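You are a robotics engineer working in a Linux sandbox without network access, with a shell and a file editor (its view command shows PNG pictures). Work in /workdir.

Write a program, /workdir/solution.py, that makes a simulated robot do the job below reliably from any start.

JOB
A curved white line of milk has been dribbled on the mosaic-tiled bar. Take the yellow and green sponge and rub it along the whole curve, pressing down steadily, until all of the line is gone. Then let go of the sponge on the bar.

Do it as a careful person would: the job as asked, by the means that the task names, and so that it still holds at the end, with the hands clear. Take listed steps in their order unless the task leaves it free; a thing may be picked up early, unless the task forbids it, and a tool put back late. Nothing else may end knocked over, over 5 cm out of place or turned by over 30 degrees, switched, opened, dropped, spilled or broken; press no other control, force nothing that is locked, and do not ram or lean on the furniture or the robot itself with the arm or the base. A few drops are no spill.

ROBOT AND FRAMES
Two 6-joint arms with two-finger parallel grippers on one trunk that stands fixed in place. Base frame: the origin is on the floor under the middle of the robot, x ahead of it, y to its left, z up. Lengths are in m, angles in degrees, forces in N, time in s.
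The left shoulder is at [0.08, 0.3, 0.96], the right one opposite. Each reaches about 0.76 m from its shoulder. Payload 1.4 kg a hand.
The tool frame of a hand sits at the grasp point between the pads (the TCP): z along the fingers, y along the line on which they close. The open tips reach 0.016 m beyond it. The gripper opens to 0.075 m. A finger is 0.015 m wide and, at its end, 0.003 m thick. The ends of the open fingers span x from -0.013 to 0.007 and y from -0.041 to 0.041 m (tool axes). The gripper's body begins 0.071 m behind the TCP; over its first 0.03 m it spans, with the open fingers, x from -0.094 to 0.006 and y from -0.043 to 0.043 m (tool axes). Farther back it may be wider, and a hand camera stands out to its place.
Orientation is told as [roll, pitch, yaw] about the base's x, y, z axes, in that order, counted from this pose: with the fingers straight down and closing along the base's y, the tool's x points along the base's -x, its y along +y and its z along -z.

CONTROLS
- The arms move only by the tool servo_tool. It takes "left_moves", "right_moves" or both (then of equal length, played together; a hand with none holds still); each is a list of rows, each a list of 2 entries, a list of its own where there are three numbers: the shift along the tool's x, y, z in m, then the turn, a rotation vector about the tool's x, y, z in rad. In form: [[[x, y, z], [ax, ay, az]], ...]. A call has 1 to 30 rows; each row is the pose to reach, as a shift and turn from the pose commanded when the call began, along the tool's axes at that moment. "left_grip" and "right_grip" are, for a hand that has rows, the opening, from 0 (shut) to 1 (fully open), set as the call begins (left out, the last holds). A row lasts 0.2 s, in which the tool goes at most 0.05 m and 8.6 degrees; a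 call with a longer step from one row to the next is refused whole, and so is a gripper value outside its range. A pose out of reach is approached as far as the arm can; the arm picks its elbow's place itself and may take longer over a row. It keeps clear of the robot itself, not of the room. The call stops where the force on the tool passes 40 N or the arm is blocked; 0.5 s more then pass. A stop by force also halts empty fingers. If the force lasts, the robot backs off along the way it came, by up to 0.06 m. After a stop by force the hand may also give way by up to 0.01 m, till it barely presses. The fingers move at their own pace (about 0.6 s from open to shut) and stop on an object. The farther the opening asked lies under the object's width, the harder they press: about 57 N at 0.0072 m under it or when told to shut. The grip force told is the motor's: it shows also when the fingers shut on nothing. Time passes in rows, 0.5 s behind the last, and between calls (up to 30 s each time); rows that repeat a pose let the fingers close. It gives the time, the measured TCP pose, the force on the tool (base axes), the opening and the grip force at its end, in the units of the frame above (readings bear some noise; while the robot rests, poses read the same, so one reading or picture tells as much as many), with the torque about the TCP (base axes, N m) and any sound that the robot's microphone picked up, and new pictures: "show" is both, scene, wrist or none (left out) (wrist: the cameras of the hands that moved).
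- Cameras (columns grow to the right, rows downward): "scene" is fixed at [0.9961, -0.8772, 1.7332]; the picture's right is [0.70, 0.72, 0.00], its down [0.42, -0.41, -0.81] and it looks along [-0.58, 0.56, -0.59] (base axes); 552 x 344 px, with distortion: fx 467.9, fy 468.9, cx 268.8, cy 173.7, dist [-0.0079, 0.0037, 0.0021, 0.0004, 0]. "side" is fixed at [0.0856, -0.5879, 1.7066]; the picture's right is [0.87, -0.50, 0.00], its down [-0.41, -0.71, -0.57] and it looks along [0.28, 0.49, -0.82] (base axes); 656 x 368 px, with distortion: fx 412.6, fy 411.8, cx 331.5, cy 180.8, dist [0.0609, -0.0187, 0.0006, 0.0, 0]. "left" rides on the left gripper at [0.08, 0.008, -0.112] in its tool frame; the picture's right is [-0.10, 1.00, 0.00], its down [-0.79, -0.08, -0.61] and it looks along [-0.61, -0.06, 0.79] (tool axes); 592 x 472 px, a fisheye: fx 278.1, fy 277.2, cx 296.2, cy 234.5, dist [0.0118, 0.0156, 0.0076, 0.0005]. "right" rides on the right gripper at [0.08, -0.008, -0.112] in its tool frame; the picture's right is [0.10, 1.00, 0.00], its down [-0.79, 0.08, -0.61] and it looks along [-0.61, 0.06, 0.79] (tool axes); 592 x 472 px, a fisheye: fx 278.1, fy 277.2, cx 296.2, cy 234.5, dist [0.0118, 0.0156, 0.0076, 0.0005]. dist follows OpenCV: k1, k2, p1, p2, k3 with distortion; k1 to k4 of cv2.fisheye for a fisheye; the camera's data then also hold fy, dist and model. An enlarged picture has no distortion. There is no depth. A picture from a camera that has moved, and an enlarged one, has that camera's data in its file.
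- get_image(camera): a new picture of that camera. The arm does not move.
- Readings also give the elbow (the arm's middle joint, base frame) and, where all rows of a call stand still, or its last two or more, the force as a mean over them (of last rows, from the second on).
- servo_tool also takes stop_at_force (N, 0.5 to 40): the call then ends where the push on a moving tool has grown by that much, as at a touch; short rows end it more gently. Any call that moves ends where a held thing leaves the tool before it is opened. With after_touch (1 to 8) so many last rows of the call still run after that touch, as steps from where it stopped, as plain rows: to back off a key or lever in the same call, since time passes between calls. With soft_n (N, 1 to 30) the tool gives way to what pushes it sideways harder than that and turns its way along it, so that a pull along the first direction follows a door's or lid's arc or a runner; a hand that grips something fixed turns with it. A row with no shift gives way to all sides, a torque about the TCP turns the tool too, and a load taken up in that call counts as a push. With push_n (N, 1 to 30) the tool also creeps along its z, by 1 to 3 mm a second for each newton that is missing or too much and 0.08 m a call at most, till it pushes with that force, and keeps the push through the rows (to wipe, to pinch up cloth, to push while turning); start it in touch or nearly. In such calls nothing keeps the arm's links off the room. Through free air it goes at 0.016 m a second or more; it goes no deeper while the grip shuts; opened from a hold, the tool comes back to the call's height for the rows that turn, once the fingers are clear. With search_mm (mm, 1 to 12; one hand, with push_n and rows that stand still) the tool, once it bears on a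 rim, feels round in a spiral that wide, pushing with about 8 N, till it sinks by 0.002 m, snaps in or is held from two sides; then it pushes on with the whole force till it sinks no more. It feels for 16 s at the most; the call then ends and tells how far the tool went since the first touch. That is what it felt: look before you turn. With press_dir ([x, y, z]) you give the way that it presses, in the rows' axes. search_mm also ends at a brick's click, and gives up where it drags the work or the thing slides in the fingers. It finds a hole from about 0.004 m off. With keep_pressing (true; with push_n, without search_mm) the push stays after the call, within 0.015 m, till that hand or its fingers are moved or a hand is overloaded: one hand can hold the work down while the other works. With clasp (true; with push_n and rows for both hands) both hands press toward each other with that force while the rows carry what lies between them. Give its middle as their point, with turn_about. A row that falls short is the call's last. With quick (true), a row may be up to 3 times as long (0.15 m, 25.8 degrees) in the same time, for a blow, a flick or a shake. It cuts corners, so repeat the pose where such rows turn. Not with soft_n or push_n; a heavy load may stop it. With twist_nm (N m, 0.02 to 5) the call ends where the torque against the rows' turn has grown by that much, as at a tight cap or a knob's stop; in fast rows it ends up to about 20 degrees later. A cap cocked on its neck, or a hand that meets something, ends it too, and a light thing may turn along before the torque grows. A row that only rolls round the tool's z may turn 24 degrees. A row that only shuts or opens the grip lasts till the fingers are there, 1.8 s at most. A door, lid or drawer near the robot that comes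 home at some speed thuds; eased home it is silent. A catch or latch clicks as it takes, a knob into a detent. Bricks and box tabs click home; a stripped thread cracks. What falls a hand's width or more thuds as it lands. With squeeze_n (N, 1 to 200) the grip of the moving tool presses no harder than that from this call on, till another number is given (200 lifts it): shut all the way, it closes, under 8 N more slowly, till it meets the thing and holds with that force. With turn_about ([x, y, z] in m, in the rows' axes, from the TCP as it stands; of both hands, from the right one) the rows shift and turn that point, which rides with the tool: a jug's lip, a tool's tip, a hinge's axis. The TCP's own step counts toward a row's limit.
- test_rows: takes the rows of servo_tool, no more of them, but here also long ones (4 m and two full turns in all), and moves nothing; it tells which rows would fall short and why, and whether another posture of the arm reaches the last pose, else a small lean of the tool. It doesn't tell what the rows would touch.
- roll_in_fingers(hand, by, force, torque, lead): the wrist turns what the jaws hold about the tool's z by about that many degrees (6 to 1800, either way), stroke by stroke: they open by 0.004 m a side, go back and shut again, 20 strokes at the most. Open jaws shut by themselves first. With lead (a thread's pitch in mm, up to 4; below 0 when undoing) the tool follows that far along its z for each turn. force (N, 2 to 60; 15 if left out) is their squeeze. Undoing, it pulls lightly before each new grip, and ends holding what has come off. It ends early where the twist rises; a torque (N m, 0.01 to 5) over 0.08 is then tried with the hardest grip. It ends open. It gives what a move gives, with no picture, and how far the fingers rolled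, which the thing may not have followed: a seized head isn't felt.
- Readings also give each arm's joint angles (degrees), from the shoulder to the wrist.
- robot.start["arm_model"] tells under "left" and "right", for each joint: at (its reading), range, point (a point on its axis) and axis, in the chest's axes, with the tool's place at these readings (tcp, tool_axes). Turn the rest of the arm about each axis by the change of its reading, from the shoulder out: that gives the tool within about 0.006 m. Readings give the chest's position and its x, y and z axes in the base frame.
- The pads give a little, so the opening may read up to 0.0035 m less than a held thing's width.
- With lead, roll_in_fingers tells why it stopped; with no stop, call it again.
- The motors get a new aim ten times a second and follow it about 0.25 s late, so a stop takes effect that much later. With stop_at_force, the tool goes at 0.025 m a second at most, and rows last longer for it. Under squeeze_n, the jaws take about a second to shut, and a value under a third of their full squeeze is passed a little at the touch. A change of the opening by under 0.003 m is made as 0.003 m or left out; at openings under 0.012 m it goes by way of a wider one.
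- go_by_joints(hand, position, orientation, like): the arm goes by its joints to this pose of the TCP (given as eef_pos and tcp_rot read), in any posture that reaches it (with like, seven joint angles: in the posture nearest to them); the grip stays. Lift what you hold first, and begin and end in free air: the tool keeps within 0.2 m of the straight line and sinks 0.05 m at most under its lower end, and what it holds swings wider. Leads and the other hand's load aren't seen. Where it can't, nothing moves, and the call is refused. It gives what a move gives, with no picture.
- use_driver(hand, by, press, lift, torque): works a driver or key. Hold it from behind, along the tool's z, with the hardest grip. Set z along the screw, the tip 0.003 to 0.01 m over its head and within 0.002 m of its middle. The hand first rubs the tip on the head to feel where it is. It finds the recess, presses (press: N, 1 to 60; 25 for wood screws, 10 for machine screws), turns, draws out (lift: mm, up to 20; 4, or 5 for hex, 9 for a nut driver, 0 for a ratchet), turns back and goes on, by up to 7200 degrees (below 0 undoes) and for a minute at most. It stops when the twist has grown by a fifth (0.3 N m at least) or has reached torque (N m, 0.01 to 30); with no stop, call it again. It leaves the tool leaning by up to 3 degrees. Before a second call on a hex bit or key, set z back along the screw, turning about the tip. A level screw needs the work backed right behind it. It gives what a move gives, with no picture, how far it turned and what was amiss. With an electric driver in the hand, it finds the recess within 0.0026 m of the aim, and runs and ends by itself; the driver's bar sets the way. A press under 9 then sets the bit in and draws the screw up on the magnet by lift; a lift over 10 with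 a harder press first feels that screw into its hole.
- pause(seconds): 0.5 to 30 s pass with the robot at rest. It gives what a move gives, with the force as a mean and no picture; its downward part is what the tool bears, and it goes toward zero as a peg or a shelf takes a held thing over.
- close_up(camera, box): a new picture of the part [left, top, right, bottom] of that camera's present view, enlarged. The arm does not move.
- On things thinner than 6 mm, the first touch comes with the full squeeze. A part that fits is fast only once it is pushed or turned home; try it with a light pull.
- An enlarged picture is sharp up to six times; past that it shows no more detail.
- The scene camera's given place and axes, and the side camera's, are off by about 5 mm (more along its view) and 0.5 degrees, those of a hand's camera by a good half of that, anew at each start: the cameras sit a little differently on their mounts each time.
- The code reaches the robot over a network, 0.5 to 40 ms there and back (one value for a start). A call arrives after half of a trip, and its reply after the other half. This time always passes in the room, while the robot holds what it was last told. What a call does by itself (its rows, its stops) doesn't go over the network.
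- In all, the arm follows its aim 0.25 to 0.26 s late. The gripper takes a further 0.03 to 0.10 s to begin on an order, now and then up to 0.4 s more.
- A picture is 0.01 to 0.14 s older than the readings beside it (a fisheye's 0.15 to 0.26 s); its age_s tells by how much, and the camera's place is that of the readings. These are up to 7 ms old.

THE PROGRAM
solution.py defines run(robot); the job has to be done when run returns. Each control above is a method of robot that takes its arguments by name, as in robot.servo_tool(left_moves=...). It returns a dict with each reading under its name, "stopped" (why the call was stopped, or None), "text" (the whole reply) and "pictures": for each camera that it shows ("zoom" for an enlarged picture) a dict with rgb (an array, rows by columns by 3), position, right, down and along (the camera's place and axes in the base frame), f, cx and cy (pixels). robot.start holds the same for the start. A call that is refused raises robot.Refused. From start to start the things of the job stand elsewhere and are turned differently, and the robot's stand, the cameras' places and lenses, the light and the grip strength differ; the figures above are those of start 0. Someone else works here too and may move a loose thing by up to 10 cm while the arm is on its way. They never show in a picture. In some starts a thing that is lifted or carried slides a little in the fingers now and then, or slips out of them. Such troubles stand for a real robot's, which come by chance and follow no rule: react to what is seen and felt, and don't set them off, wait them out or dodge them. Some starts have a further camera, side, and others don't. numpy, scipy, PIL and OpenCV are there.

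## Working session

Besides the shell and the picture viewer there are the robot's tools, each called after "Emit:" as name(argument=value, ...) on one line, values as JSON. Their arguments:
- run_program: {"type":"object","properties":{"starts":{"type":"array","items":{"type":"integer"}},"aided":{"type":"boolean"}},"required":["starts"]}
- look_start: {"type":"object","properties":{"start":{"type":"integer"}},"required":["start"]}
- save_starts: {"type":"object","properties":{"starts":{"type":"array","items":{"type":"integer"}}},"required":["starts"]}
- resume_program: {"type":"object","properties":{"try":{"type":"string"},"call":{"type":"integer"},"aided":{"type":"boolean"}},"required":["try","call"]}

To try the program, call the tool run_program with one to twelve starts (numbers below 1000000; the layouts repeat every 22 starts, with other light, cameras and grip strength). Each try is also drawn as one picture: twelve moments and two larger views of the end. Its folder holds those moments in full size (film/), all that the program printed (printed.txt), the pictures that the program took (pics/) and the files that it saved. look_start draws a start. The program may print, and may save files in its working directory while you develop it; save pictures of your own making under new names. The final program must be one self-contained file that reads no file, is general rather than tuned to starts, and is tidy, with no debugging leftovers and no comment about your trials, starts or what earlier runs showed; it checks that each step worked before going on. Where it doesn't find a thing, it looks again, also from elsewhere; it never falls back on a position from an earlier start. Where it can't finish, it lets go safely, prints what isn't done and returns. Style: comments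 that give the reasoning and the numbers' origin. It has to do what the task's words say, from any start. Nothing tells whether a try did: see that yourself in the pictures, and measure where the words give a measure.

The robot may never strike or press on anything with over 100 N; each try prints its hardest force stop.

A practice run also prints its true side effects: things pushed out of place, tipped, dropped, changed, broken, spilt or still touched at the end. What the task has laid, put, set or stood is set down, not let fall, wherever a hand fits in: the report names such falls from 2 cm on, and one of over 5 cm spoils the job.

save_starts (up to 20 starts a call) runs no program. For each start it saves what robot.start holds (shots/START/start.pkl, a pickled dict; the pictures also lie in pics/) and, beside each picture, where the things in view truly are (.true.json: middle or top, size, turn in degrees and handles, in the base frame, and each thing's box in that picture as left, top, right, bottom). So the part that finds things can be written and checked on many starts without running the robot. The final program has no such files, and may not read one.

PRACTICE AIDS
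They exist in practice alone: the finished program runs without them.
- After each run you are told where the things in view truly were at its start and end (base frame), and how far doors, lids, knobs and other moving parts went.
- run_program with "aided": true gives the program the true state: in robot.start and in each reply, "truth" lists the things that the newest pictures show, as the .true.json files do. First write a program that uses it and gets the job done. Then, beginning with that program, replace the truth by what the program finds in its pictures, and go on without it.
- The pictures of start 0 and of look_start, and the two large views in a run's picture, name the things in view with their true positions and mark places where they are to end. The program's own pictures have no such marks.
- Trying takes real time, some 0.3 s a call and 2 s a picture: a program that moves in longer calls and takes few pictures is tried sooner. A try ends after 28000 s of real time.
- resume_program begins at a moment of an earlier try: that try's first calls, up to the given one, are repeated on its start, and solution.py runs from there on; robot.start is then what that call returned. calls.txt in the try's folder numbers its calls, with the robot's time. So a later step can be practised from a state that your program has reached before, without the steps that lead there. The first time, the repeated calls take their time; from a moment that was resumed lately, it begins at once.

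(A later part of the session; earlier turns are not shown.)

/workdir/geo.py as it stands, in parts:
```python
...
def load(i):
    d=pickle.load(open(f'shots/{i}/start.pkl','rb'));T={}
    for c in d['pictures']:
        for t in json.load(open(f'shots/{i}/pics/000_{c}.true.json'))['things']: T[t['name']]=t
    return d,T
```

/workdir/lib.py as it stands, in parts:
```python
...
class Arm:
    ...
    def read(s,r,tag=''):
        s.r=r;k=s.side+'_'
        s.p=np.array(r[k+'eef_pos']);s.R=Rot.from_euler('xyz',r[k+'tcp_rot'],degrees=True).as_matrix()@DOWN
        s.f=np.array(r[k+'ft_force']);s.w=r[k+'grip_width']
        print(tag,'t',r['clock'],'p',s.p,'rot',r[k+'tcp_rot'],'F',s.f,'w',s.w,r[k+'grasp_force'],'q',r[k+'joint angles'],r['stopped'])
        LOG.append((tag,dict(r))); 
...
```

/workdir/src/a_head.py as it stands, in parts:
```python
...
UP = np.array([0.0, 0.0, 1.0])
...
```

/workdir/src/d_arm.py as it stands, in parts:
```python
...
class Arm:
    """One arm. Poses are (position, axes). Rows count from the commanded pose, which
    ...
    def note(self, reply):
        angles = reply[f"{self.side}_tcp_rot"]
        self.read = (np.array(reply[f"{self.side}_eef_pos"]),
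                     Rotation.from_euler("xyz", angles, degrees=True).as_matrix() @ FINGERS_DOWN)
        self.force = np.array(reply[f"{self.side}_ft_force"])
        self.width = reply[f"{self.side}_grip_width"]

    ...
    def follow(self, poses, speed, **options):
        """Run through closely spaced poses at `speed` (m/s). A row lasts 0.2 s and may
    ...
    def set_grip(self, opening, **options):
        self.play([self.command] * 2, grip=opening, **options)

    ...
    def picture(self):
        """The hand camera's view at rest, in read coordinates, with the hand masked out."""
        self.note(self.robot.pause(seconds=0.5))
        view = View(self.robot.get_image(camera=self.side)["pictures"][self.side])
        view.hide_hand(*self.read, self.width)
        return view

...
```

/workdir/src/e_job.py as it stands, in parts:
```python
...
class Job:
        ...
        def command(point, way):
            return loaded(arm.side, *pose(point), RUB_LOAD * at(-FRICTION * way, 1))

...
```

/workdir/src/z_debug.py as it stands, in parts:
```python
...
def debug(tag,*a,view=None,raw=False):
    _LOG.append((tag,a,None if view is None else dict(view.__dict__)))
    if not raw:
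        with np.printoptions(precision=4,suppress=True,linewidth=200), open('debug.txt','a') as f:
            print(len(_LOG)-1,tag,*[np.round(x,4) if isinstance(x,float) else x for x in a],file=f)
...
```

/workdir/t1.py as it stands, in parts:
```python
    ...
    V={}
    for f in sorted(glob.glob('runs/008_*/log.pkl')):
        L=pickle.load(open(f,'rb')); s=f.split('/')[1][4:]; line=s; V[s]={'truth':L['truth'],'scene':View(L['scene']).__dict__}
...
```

```bash
cd /workdir; ls runs/009_start0 runs/009_start9; cat runs/009_start0/debug.txt; echo; cat runs/009_start9/debug.txt | cut -c1-200; cat runs/009_start0/calls.txt | cut -c1-200
```

```text
runs/009_start0:
calls.txt
debug.txt
film
film.png
log.pkl
pics
printed.txt
solution.py

runs/009_start9:
calls.txt
debug.txt
film
film.png
log.pkl
pics
printed.txt
solution.py
0 look right [-2.1262  1.5127 -0.9465] -0.0008 0.2528
1 look left [ 1.8951  0.8774 -3.2476] 0.0012 0.2616
2 sponge fit [ 0.4946 -0.2423  1.9531  1.0016] 0.0014
3 look right [-3.0946 -0.2578 -1.0204] -0.0048 0.3621
4 milk right [ 0.4406 -0.007 ] [0.075 0.147] [0.094 0.158]
5 line [[ 0.407  -0.0839]
 [ 0.4255 -0.0605]
 [ 0.4476 -0.0405]
 [ 0.456  -0.0127]
 [ 0.451   0.0164]
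 [ 0.4318  0.039 ]
 [ 0.4151  0.0635]] 20.0 0.32557762
6 look right [-2.5884  1.4691 -0.7634] -0.0041 0.2807
7 sponge fit [ 0.4886 -0.2432 -1.1965  1.0106] 0.0007
8 hover (array([ 0.4875, -0.2434,  0.9464]), np.float64(-1.1965163561440166)) [0.0069 0.0017 0.0012] 1.3559
9 pull [ 0.4875 -0.2434  0.9464] 0.0 0.1179
10 pulling [ 0.5028 -0.2414  0.9745] [ 0.5034 -0.2425  0.9791] [4.4 0.2 2.8]
11 pulling [ 0.5028 -0.2414  0.9495] [ 0.5053 -0.2421  0.9559] [ 5.3 -0.5  5.6]
12 pulling [ 0.473  -0.2453  0.9495] [ 0.4872 -0.2442  0.9578] [6.7 1.  4.5]
13 pulling [ 0.473  -0.2453  0.9975] [ 0.471  -0.2455  0.9984] [-4.2 -0.7 -2.9]
14 look right [-2.2226  0.7978 -0.1774] -0.0017 0.3829
15 sponge fit [ 0.4667 -0.2425  1.9353  1.0274] 0.0009
16 hover (array([ 0.4648, -0.2394,  0.9485]), np.float64(1.9352768308336057)) [0.0051 0.0114 0.0003] 1.8877
17 look right [-2.5884  0.8928 -0.2307] -0.0005 0.3998
18 sponge fit [ 0.4672 -0.2436  1.9339  1.0335] 0.0008
19 hover (array([ 0.4653, -0.2394,  0.9492]), np.float64(1.9338654878024795)) [0.0005 0.001  0.0002] 0.3829
20 down [ 0.4632 -0.2337  0.9482] [ 0.0004 -0.0008 -0.0032] [290.8023  20.    ] [ 4.5  1.  -0.1]
21 lifted 0.0218 0.032
22 look left [ 2.8103 -0.0356 -3.5621] -0.0005 0.2705
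23 milk left [ 0.4397 -0.0199] [0.075 0.147] [0.094 0.158]
24 mat (231, -419, 451, 750)
25 pin [0.4344 0.2306] [0.4339 0.2315 0.9319] [-0.2 -0.8 11.5]
26 look left [ 2.7062 -0.064  -3.6662] -0.0009 0.241
27 rim [-0.088  28.2436 38.4751 45.1841] 1.0
28 set down [ 0.4694 -0.2329  0.951 ] [3.5 0.9 4. ]
29 end scene
30 end side

0 look right [-2.2205  2.0808 -0.3874] 0.0031 0.2304
1 look left [1.1001 4.6371 3.2597] -0.007 0.3607
2 sponge fit [ 0.6387 -0.1359  1.859   0.9378] 0.0025
3 look right [-2.1351  1.2435 -1.2316] 0.0035 0.3877
4 milk right [0.496  0.1549] [0.078 0.156] [0.084 0.158]
5 line [[0.4649 0.066 ]
 [0.4758 0.0927]
 [0.4976 0.1126]
 [0.5113 0.1374]
 [0.5114 0.1667]
 [0.499  0.1927]
 [0.4778 0.213 ]
 [0.4621 0.2378]] 45.0 0.36904374
6 look right [-1.8817  1.7312 -1.0745] -0.0013 0.3098
7 sponge fit [ 0.6382 -0.1354  1.9217  0.99  ] 0.0022
8 hover (array([ 0.6398, -0.1348,  0.9442]), np.float64(1.9216952681276889)) [-0.0012 -0.0002  0.0026] 0.3205
9 pull [ 0.6398 -0.1348  0.9442] 0.2 0.2347
10 pulling [ 0.6492 -0.1322  0.9694] [ 0.6521 -0.1327  0.9801] [2.6 1.  1.6]
11 pulling [ 0.6492 -0.1322  0.9444] [ 0.6595 -0.1296  0.9623] [11.6  3.3  5.7]
12 pulling [ 0.428  -0.1952  0.9444] [ 0.4445 -0.1899  0.9627] [4.1 2.6 3.3]
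13 pulling [ 0.428  -0.1952  0.9924] [ 0.4275 -0.1958  0.9865] [-0.1  0.7 -2. ]
14 look right [-2.8732  2.0332 -0.1774] 0.0042 0.1843
15 sponge fit [ 0.4243 -0.1941  1.9465  1.0328] 0.0008
16 hover (array([ 0.4206, -0.1954,  0.9493]), np.float64(1.9465095860420585)) [-0.0035  0.0018  0.0025] 0.6774
17 pull [ 0.4206 -0.1954  0.9493] 0.2 0.0069
18 pulling [ 0.4347 -0.1914  0.9773] [ 0.4324 -0.1936  0.9794] [0.3 0.6 1.4]
19 pulling [ 0.4347 -0.1914  0.9523] [ 0.4374 -0.1918  0.9621] [3.1 0.1 5.1]
20 pulling [ 0.4281 -0.1933  0.9523] [ 0.4354 -0.1927  0.9626] [3.1 1.2 4.7]
21 pulling [ 0.4281 -0.1933  1.0003] [ 0.4279 -0.1941  1.0006] [-2.4 -1.7 -2.7]
22 look right [-3.2689  2.3876 -0.0289] 0.0059 0.1758
23 sponge fit [ 0.4246 -0.1935 -1.1892  1.0514] 0.0007
24 hover (array([ 0.4188, -0.1956,  0.9516]), np.float64(-1.1892195128752199)) [-0.0062  0.0003  0.0004] 1.2767
25 pull [ 0.4188 -0.1956  0.9516] 0.2 0.005
26 pulling [ 0.4329 -0.1915  0.9797] [ 0.4305 -0.1926  0.9824] [-5.6 -1.7 -0.6]
27 pulling [ 0.4329 -0.1915  0.9547] [ 0.4362 -0.1919  0.9644] [-1.4  0.   3.7]
28 pulling [ 0.4281 -0.1929  0.9547] [ 0.4341 -0.1915  0.9644] [ 3.8 -0.1  5.4]
29 pulling [ 0.4281 -0.1929  1.0027] [ 0.4274 -0.1936  1.0009] [-2.6 -0.8 -2.1]
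30 look right [-1.0454  1.508  -0.3619] -0.0022 0.1781
31 sponge fit [ 0.4179 -0.1944  1.932   0.9872] 0.0006
32 hover (array([ 0.4194, -0.1938,  0.9434]), np.float64(1.93199965259459)) [-0.0071  0.0015 -0.0002] 1.91
33 pull [ 0.4194 -0.1938  0.9434] 0.2 0.0055
34 pulling [ 0.4334 -0.1897  0.9714] [ 0.429  -0.192   0.9717] [-4.9 -1.5 -2.8]
35 pulling [ 0.4334 -0.1897  0.9464] [ 0.4365 -0.1888  0.9561] [4.6 1.6 6.6]
36 pulling [ 0.4281 -0.1912  0.9464] [ 0.4341 -0.1895  0.9564] [4.4 0.7 4.5]
37 pulling [ 0.4281 -0.1912  0.9944] [ 0.4265 -0.192   0.9941] [-1.9 -1.5 -1.6]
38 look right [-3.1189  2.0257 -0.2033] 0.0033 0.1719
39 sponge fit [ 0.4178 -0.1958 -1.1703  1.0318] 0.0007
40 hover (array([ 0.4143, -0.197 ,  0.9491]), np.float64(-1.1702560657330137)) [-0.001  -0.0009 -0.0023] 2.4994
41 pull [ 0.4143 -0.197   0.9491] 0.2 0.0003
42 pulling [ 0.4285 -0.1929  0.9771] [ 0.4269 -0.1931  0.9816] [ 0.7 -1.   2. ]
43 pulling [ 0.4285 -0.1929  0.9521] [ 0.4315 -0.1923  0.962 ] [1.7 1.  4.9]
44 pulling [ 0.4282 -0.1929  0.9521] [ 0.4313 -0.1922  0.9612] [2.3 0.8 5.5]
45 pulling [ 0.4282 -0.1929  1.0001] [ 0.4271 -0.1939  1.    ] [-3.   0.2 -2.5]
46 look right [-3.3664  2.3565  0.151 ] 0.0062 0.1733
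47 sponge fit [ 0.4206 -0.1963  1.9746  1.0541] 0.0008
48 hover (array([ 0.4147, -0.1984,  0.952 ]), np.float64(1.9745566021170553)) [-0.0017 -0.0014 -0.0015] 1.2584
49 pull [ 0.4147 -0.1984  0.952 ] 0.2 0.0007
50 pulling [ 0.4289 -0.1943  0.98  ] [ 0.4271 -0.1947  0.9855] [-0.7  0.7  1.9]
51 pulling [ 0.4289 -0.1943  0.955 ] [ 0.4305 -0.1943  0.9648] [2.7 1.5 6.1]
52 pulling [ 0.4282 -0.1945  0.955 ] [ 0.4305 -0.1942  0.9647] [1.7 0.3 5.4]
53 pulling [ 0.4282 -0.1945  1.003 ] [ 0.427  -0.1953  1.0035] [-4.5 -0.4 -2.7]
54 look right [-3.4858  2.4966  0.2716] 0.0072 0.1725
55 sponge fit [ 0.4212 -0.1963  1.9791  1.0622] 0.0008
56 hover (array([ 0.4144, -0.1987,  0.9529]), np.float64(1.9791167507628862)) [-0.0017 -0.0005 -0.0023] 0.9197
57 pull [ 0.4144 -0.1987  0.9529] 0.2 0.0004
58 pulling [ 0.4286 -0.1947  0.981 ] [ 0.4276 -0.1949  0.9849] [-1.5 -0.1  0.1]
59 pulling [ 0.4286 -0.1947  0.956 ] [ 0.4309 -0.1934  0.9657] [2.3 0.  5.6]
60 pulling [ 0.4283 -0.1948  0.956 ] [ 0.4312 -0.1936  0.9649] [-1.8  0.3  4.7]
61 pulling [ 0.4283 -0.1948  1.004 ] [ 0.4272 -0.1953  1.0043] [-4.7 -1.7 -1.8]
62 look right [-3.2856  2.67    0.6402] 0.0082 0.1721
63 sponge fit [ 0.4221 -0.1956  1.9867  1.0712] 0.0008
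64 hover (array([ 0.4145, -0.1985,  0.954 ]), np.float64(1.9866788305798664)) [-0.0015  0.0006 -0.0031] 0.9909
65 pull [ 0.4145 -0.1985  0.954 ] 0.2 0.0004
66 pulling [ 0.4287 -0.1944  0.9821] [ 0.428  -0.195   0.9874] [0.1 0.2 1.3]
67 pulling [ 0.4287 -0.1944  0.9571] [ 0.431  -0.1943  0.9673] [2.6 1.  5.5]
68 pulling [ 0.4283 -0.1945  0.9571] [ 0.4309 -0.1942  0.9673] [ 1.2 -0.1  5.3]
69 pulling [ 0.4283 -0.1945  1.0051] [ 0.4272 -0.1952  1.0052] [-1.9 -0.4 -1.7]
70 end scene
71 end side
1 2.1 s servo_tool
2 3.6 s servo_tool
3 4.7 s pause
4 4.7 s get_image
5 6.0 s pause
6 6.0 s get_image
7 10.4 s servo_tool
8 11.4 s pause
9 11.4 s get_image
10 13.0 s servo_tool
11 15.1 s servo_tool
12 16.1 s pause
13 16.1 s get_image
14 17.7 s servo_tool
15 19.0 s servo_tool
16 20.3 s servo_tool
17 22.2 s servo_tool
18 24.2 s servo_tool
19 27.1 s servo_tool
20 28.1 s pause
21 28.1 s get_image
22 29.3 s servo_tool
23 30.3 s pause
24 30.3 s get_image
25 32.3 s servo_tool
26 33.0 s servo_tool
27 34.0 s pause
28 34.0 s get_image
29 39.2 s servo_tool
30 40.2 s servo_tool
31 41.2 s pause
32 41.2 s get_image
33 44.3 s servo_tool
34 45.3 s pause
35 45.3 s get_image
36 47.8 s servo_tool
37 49.3 s servo_tool
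38 53.8 s servo_tool
39 57.6 s servo_tool
40 59.9 s servo_tool
41 61.4 s servo_tool
42 62.5 s servo_tool
43 64.7 s servo_tool
44 65.7 s pause
45 65.7 s get_image
46 68.9 s servo_tool
47 71.8 s servo_tool
48 72.9 s servo_tool
49 74.6 s servo_tool
50 76.5 s servo_tool
51 78.2 s servo_tool
52 79.0 s servo_tool
53 82.3 s servo_tool
54 82.3 s get_image
55 82.3 s get_image
```

```bash
cd /workdir; cat tile.py; cat geo.py; ls runs/009_start0/*.png runs/009_start0/film
```

```text
import sys,cv2,numpy as np
out=sys.argv[1];cols=int(sys.argv[2]);w=int(sys.argv[3]);ims=[]
for f in sys.argv[4:]:
    im=cv2.imread(f); h=int(w*0.78); s=min(w/im.shape[1],h/im.shape[0]); im=cv2.resize(im,None,fx=s,fy=s,interpolation=cv2.INTER_AREA)
    c=np.zeros((h,w,3),np.uint8); c[:im.shape[0],:im.shape[1]]=im[:h,:w]; cv2.putText(c,f.split('/')[-1][:-4],(3,14),0,.45,(255,255,255),1); ims.append(c)
while len(ims)%cols: ims.append(ims[0]*0)
cv2.imwrite(out,np.vstack([np.hstack(ims[k:k+cols]) for k in range(0,len(ims),cols)]))
import numpy as np,cv2,pickle,json
def project(c,P):
    P=np.asarray(P,float); d=P-np.asarray(c['position'])
    x=d@np.asarray(c['right']); y=d@np.asarray(c['down']); z=d@np.asarray(c['along'])
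    k=c.get('dist'); m=c.get('model')
    if m=='fisheye':
        r=np.hypot(x,y)+1e-12; t=np.arctan2(r,z); td=t*(1+k[0]*t**2+k[1]*t**4+k[2]*t**6+k[3]*t**8); a=x/r*td;b=y/r*td
    else:
        z=np.maximum(z,1e-3);a=x/z;b=y/z
        if k is not None:
            r2=np.minimum(a*a+b*b,2); s=1+k[0]*r2+k[1]*r2**2+k[4]*r2**3
            a,b=a*s+2*k[2]*a*b+k[3]*(r2+2*a*a), b*s+k[2]*(r2+2*b*b)+2*k[3]*a*b
    return np.stack([c['f']*a+c['cx'],c.get('fy',c['f'])*b+c['cy']],-1)
def ortho(c,z,x0,x1,y0,y1,res):
    X,Y=np.meshgrid(np.arange(x1,x0,-res),np.arange(y1,y0,-res),indexing='ij')
    uv=project(c,np.stack([X,Y,0*X+z],-1)).astype(np.float32)
    return cv2.remap(c['rgb'],uv[...,0],uv[...,1],cv2.INTER_LINEAR)
def load(i):
    d=pickle.load(open(f'shots/{i}/start.pkl','rb'));T={}
    for c in d['pictures']:
        for t in json.load(open(f'shots/{i}/pics/000_{c}.true.json'))['things']: T[t['name']]=t
    return d,T
runs/009_start0/film.png

runs/009_start0/film:
00_0s.png
01_6s.png
02_18s.png
03_24s.png
04_29s.png
05_39s.png
06_54s.png
07_60s.png
08_66s.png
09_72s.png
10_82s.png
11_82s.png
```

View /workdir/runs/009_start0/film.png

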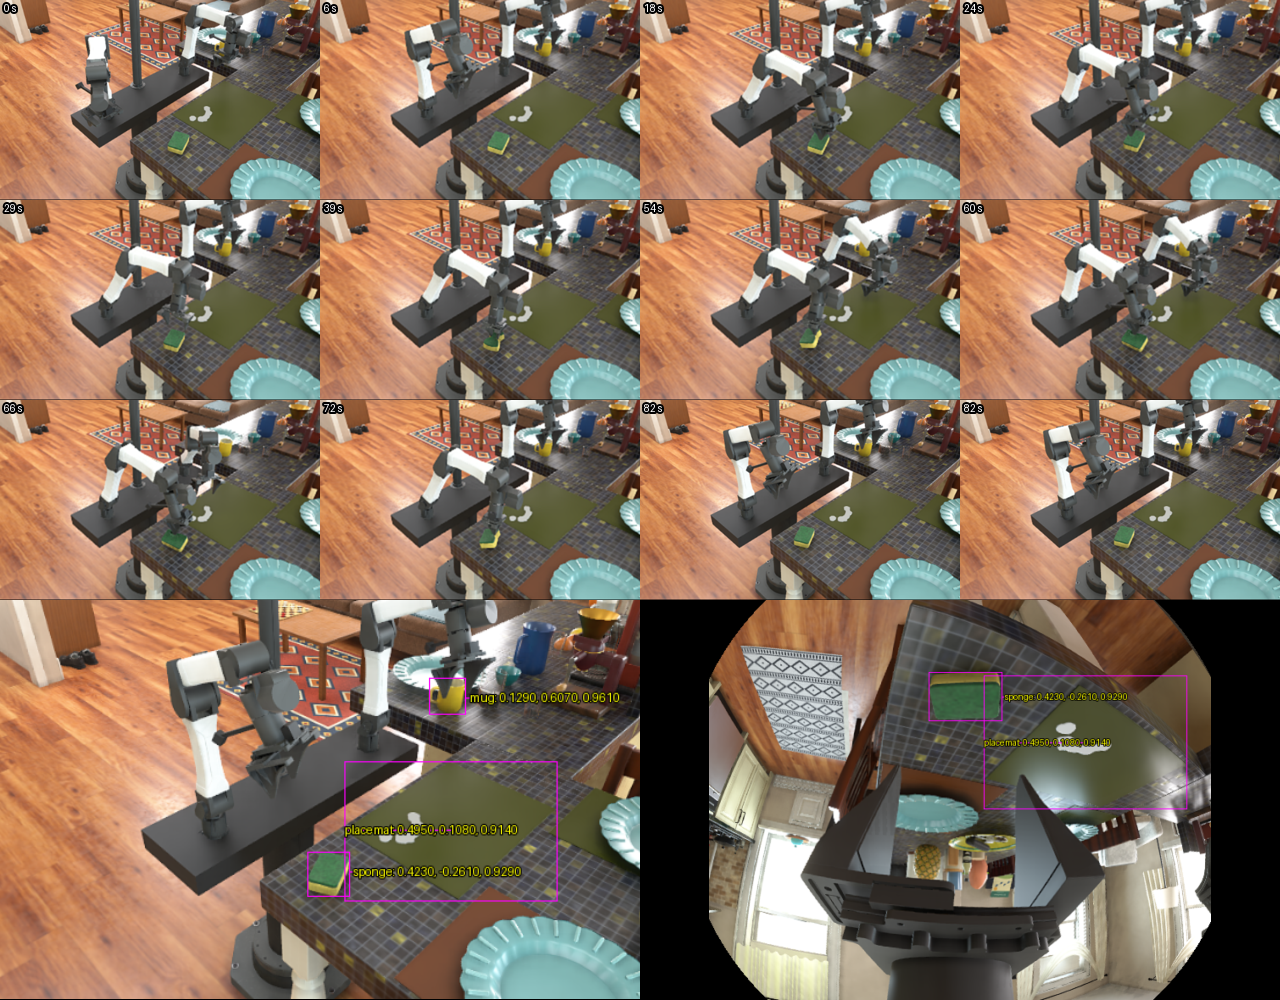

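```bash
cd /workdir; cat runs/009_start0/printed.txt; cat > dump.py <<'E'
import sys,pickle,cv2,numpy as np
L=pickle.load(open(sys.argv[1]+'/log.pkl','rb'))
ims=[]
sel=sys.argv[2:]
for i,(tag,a,v) in enumerate(L):
    if v is None: continue
    if sel and not (str(i) in sel or tag in sel): continue
    im=cv2.cvtColor(v['rgb'],cv2.COLOR_RGB2BGR); w,h=500,400
    s=min(w/im.shape[1],h/im.shape[0]); im=cv2.resize(im,None,fx=s,fy=s,interpolation=cv2.INTER_AREA)
    c=np.zeros((h,w,3),np.uint8); c[:im.shape[0],:im.shape[1]]=im[:h,:w]; cv2.putText(c,f'{i} {tag}',(3,14),0,.5,(0,255,255),1); ims.append(c)
n=3 if len(ims)<=9 else 4
while len(ims)%n: ims.append(ims[0]*0)
cv2.imwrite('v/a.png',np.vstack([np.hstack(ims[k:k+n]) for k in range(0,len(ims),n)]))
E
python3 dump.py runs/009_start0 6 17 20 21 22 26; python3 -c "
import pickle
L=pickle.load(open('runs/009_start0/log.pkl','rb'));print([t for t,a,v in L])"
```

```text
left (3690, array([ 0.43379722, -0.04571356]))
['look', 'look', 'sponge fit', 'look', 'milk', 'line', 'look', 'sponge fit', 'hover', 'pull', 'pulling', 'pulling', 'pulling', 'pulling', 'look', 'sponge fit', 'hover', 'look', 'sponge fit', 'hover', 'down', 'lifted', 'look', 'milk', 'mat', 'pin', 'look', 'rim', 'set down', 'end scene', 'end side']
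```

View /workdir/v/a.png

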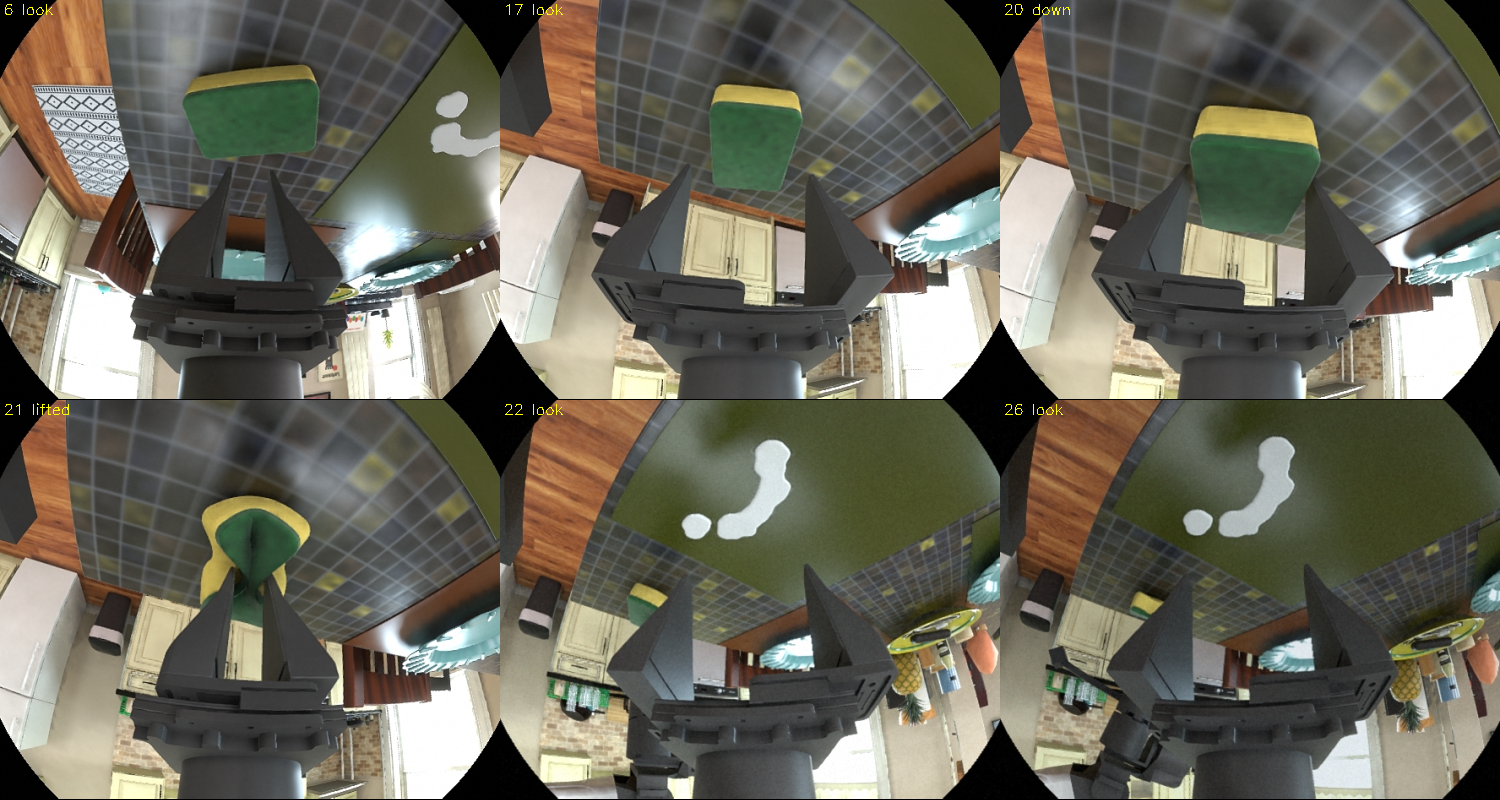

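```bash
cd /workdir; python3 tile.py v/b.png 2 800 runs/009_start0/film/05_39s.png runs/009_start0/film/06_54s.png runs/009_start0/film/07_60s.png runs/009_start0/film/09_72s.png; ls runs/009_start0/pics; cat runs/009_start0/pics/045_left.json | head -50
```

```text
000_left.json
000_left.png
000_right.json
000_right.png
000_scene.json
000_scene.png
000_side.json
000_side.png
004_right.json
004_right.png
007_left.json
007_left.png
011_right.json
011_right.png
015_right.json
015_right.png
025_right.json
025_right.png
029_right.json
029_right.png
033_right.json
033_right.png
038_right.json
038_right.png
042_left.json
042_left.png
055_left.json
055_left.png
066_scene.json
066_scene.png
067_side.json
067_side.pngcat: runs/009_start0/pics/045_left.json: No such file or directory
```

View /workdir/v/b.png

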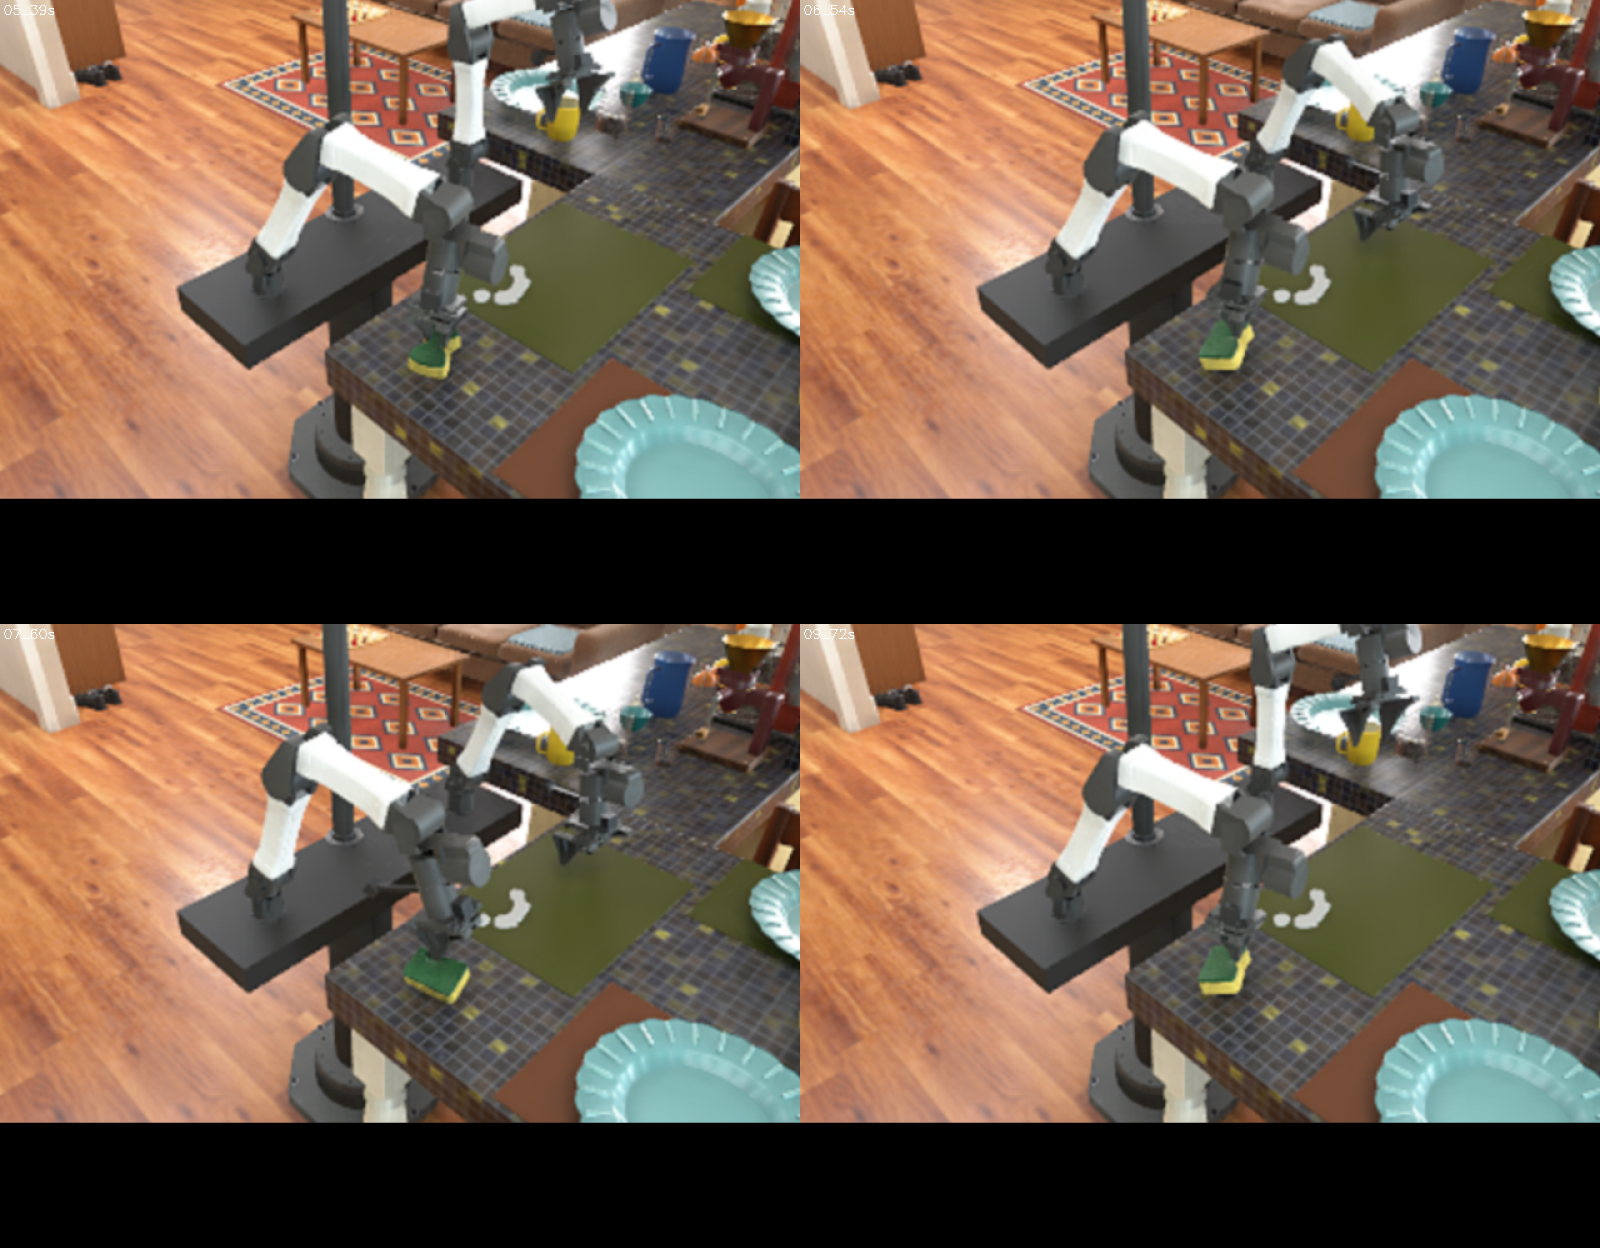

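```bash
cd /workdir; python3 -c "
import cv2,glob,numpy as np
fs=sorted(glob.glob('runs/009_start0/film/*.png'))[4:10]
ims=[cv2.resize(cv2.imread(f)[170:290,240:390],None,fx=4,fy=4,interpolation=cv2.INTER_CUBIC) for f in fs]
print(cv2.imread(fs[0]).shape)
cv2.imwrite('v/b.png',np.vstack([np.hstack(ims[:3]),np.hstack(ims[3:])]))"
cp solution.py /tmp/sol_keep.py
cat > solution.py <<'E'
def run(robot):
    print(robot.start['text'][:1500])
E
```

```text
(400, 640, 3)
```

View /workdir/v/b.png

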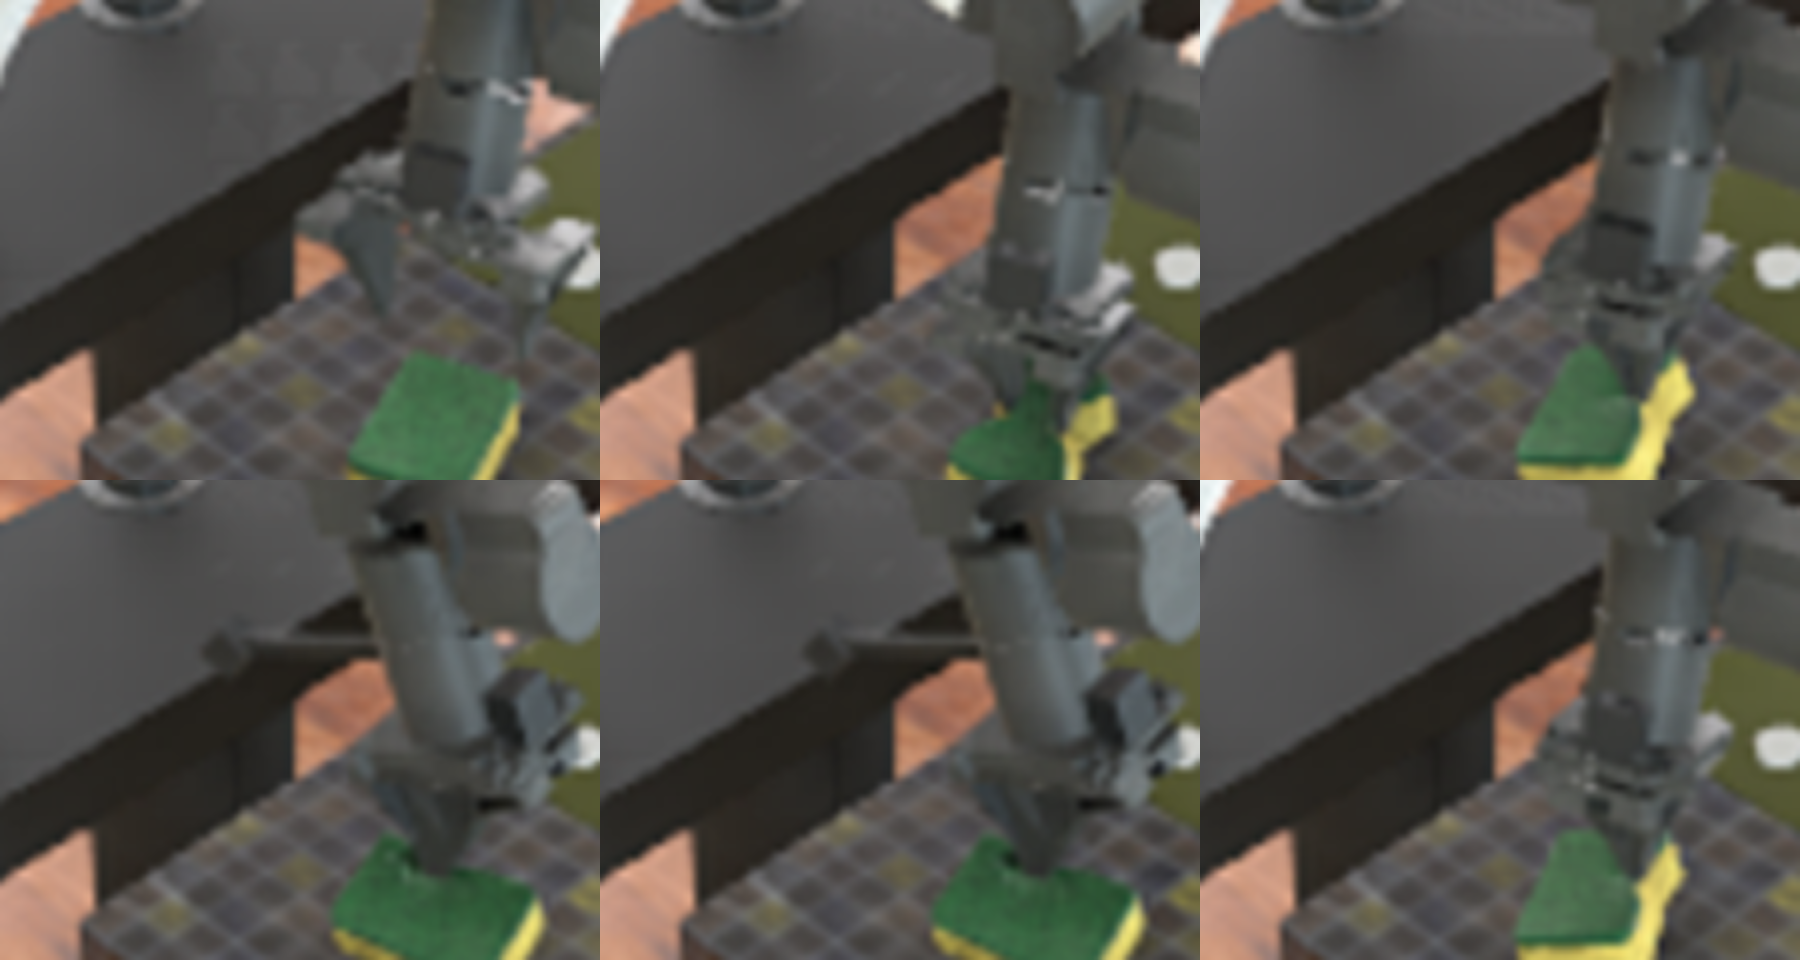

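Emit:
resume_program(try="009_start0", call=39)

```text
start 0: the program ran to its end; ended at 58 s after 0 calls; force stops 0; side effects: mat end is still touched; wing sponge is still touched; picture: runs/010_start0/film.png
truly, at the start (base frame, m): sponge middle [0.49, -0.244, 0.929]; placemat middle [0.495, 0.107, 0.914], turned -90.0 degrees; mug middle [0.129, 0.607, 0.961], turned -130.0 degrees
truly, at the end (base frame, m): sponge middle [0.427, -0.106, 0.934]; placemat middle [0.495, 0.108, 0.914], turned -90.0 degrees
clock: 57.6
left_eef_pos: [0.434, 0.232, 0.9323]
left_tcp_rot: [-2.2, -12.4, -6.4]
left_ft_force: [0.8, -1.3, 14.5]
left_still pressing with: 12
left_ft_torque: [0.49, 0.12, 0.0]
left_grip_width: 0.0747
left_grasp_force: 0.1
left_joint angles: [9.3, 22.3, 0.0, 87.8, 57.3, 88.5, 2.9]
left_elbow: [0.179, 0.2809, 1.204]
right_eef_pos: [0.4029, -0.0918, 0.9643]
right_tcp_rot: [1.1, -21.7, 37.0]
right_ft_force: [-2.9, -2.9, -0.5]
right_ft_torque: [-0.04, 0.01, -0.04]
right_grip_width: 0.0033
right_grasp_force: 22.2
right_joint angles: [30.5, 18.0, 0.0, 87.3, 53.2, 86.5, -6.1]
right_elbow: [0.1479, -0.248, 1.2111]
right joints allow a turn about the tool's z of: [130.0, -110.0]
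chest position: [-0.0001, -0.0001, 0.96]
chest axes: [[1.0, 0.0, 0.0003], [0.0, 1.0, 0.0002], [-0.0003, -0.0002, 1.0]]
```

```bash
cd /workdir; cat e6.py | head -70; cat > mk.sh <<'E'
# usage: sh mk.sh exp.py   -> solution.py = library + experiment
cd /workdir; cat src/a_head.py src/b_kin.py src/c_see.py src/c_things.py src/d_arm.py src/e_job.py $1 src/z_debug.py > solution.py; python3 -c "import solution"
E
cat > x1.py <<'E'


def run(robot):
    a=Arm(robot,'right') if 'right_eef_pos' in robot.start else None
    a.set_grip(0,squeeze_n=18); print(a.width,a.read[0]); debug('g',view=a.picture())
    a.follow([(a.command[0]+0.018*UP,a.command[1])],0.05); print(a.width,a.read[0])
    for i in range(6):
        a.note(robot.pause(seconds=2)); debug('g',view=a.picture()); print(a.width)
E
sh mk.sh x1.py
```

```text
def run(robot):
    import pickle
    arms=[Arm(robot,s) for s in('right','left')]; out={}
    M=[t for t in robot.start['truth'] if t['name']=='placemat'][0]['centre']; S=[t for t in robot.start['truth'] if t['name']=='sponge'][0]
    milk=np.array(M)+[-.055,-.12,0]
    def snap(a,tag):
        r=robot.get_image(camera=a.side); out[tag+a.side]=(r['pictures'][a.side],a.read); print(tag,a.side,np.round(a.read[0]-a.command[0],4),[k for k in r if k.endswith('pos')])
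    for a in arms:
        s=1 if a.side=='left' else -1
        print(a.move(at(a.read[0],max(a.read[0][2],1.0)),a.read[1]))
        print(a.move(np.array([.38,s*.28,1.2]),attitude(-s*.3,.7)))
    for a in arms: snap(a,'survey')
    out['scene']=robot.get_image(camera='scene')['pictures']['scene']
    for a in arms:
        s=1 if a.side=='left' else -1
        y=bearing(a.side,milk); print(a.move(at(milk+heading(y)*.02,1.1),attitude(y,.6))); snap(a,'close')
        a.move(np.array([.38,s*.28,1.2]),attitude(-s*.3,.7))
    a=arms[0]; P=np.array(S['centre']); y=bearing('right',P); print(a.move(at(P,1.06),attitude(y,.6))); snap(a,'sponge')
    out['truth']=robot.start['truth']
    pickle.dump(out,open('log.pkl','wb'))
```

Emit:
resume_program(try="009_start0", call=27)

```text
start 0: the program ran to its end; ended at 63 s after 22 calls; force stops 0; side effects: wing sponge is still touched; picture: runs/011_start0/film.png
truly, at the start (base frame, m): sponge middle [0.49, -0.244, 0.929]; placemat middle [0.495, 0.107, 0.914], turned -90.0 degrees; mug middle [0.129, 0.607, 0.961], turned -130.0 degrees
truly, at the end (base frame, m): sponge middle [0.453, -0.253, 0.937]; placemat middle [0.495, 0.107, 0.914], turned -90.0 degrees; mug middle [0.129, 0.607, 0.961], turned -130.0 degrees; fluted plate middle [0.91, -0.2, 0.932], turned -90.0 degrees
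0.0244 [ 0.4632 -0.2344  0.9494]
0.0196 [ 0.4621 -0.2348  0.9687]
0.0044
0.0044
0.0044
0.0044
0.0044
0.0044
```

```bash
cd /workdir; python3 dump.py runs/011_start0 g; ls runs/004_start0 runs/006_start0; cat runs/006_start0/solution.py | tail -50
```

```text
runs/004_start0:
calls.txt
film
film.png
log.pkl
pics
printed.txt
solution.py

runs/006_start0:
calls.txt
film
film.png
log.pkl
pics
printed.txt
solution.py
    return R
def goe(a,p,R,**kw):
    p=np.array(p,float); yb=-.3 if a.side=='right' else .3
    rv=Rot.from_matrix(a.cR.T@R).as_rotvec(); n=int(max(1,np.ceil(np.linalg.norm(p-a.cp)/.025),np.ceil(np.degrees(np.linalg.norm(rv))/6)))
    poses=[]
    for k in range(1,n+1):
        pk=a.cp+(p-a.cp)*k/n; poses.append((pk,eased(pk,a.cR@Rot.from_rotvec(rv*k/n).as_matrix(),yb)))
    return path(a,poses,**kw)
def path(a,poses,tag='',grip=None,step=.04,**kw):
    rows=a.rows(poses,step,8); arg={a.side+'_moves':rows}
    if grip is not None: arg[a.side+'_grip']=grip
    r=a.robot.servo_tool(**arg,**kw); a.cp,a.cR=poses[-1]; a.read(r,tag)
    print('    err mm',np.round((a.p-a.cp)*1000,1),'deg',np.round(Rot.from_matrix(a.R@a.cR.T).as_rotvec(degrees=True),1),[l for l in r['text'].split('\n') if not l.startswith(('left_','right_','clock','chest','right joints','left joints'))], [t['centre'] for t in r.get('truth',[]) if t['name']!='mug'])
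    return r
def snap(robot,tag,cam='scene',box=[300,160,400,230]):
    r=robot.close_up(camera=cam,box=box); LOG.append((tag,dict(r)))
def run(robot):
    a=Arm(robot,'right'); b=Arm(robot,'left')
    S=[t for t in robot.start['truth'] if t['name']=='sponge'][0]
    c=np.array(S['corners'])[:,:2]; e=max([c[1]-c[0],c[2]-c[1]],key=np.linalg.norm)
    yaw=(np.degrees(np.arctan2(e[1],e[0]))+90)%180-90
    p=np.array(S['centre']); G=tool_R(yaw,20)
    snap(robot,'before')
    goe(a,[p[0],p[1],1.02],G,tag='hover')
    goe(a,[p[0],p[1],.975],G,tag='hover2')
    a.go([p[0],p[1],.944],G,step=.01,tag='down')
    a.go(a.cp,G,grip=0,hold=8,squeeze_n=18,show='wrist',tag='shut')
    goe(a,[p[0],p[1],.98],G,show='wrist',tag='lift')
    H=tool_R(0,5)
    goe(b,[.43,.25,.98],H,tag='hover L')
    b.go([.43,.25,.94],H,step=.01,tag='near L')
    path(b,[(b.cp,H)]*15,push_n=12,press_dir=(H.T@np.array([0,0,-1.])).tolist(),keep_pressing=True,show='wrist',tag='press L')
    W=tool_R(25,20)
    C=np.array([[.415,-.085],[.423,-.069],[.455,-.035],[.455,.007],[.415,.043],[.41,.055]])
    from scipy.interpolate import interp1d
    s=np.r_[0,np.cumsum(np.linalg.norm(np.diff(C,axis=0),axis=1))]; C=interp1d(s,C,axis=0)(np.linspace(0,s[-1],24))
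    pd=(W.T@np.array([0,0,-1.])).tolist()
    for rep in range(5):
        goe(a,[*C[0],.98],W,tag='over')
        a.go([*C[0],.95],W,step=.01,tag='near')
        path(a,[(a.cp,W)]*8,push_n=5,press_dir=pd,tag='press')
        for d in (1,-1):
            P=C[::d]; ch=(P[-1]-P[0])/np.linalg.norm(P[-1]-P[0])
            Q=P+0.027*ch+[-.008,-.003]
            path(a,[(np.array([*q,.95]),W) for q in Q],step=.015,push_n=5,press_dir=pd,show='wrist',tag='wipe')
            print('   want',P[-1],'left',a.r['left_eef_pos'],a.r['left_ft_force'])
        a.go(a.cp+[0,0,.08],W,step=.01,tag='up'); a.cp,a.cR=a.p,a.R
        goe(a,[.40,-.22,.98],W,show='wrist',tag='look')
        snap(robot,'after')
    dump()
```

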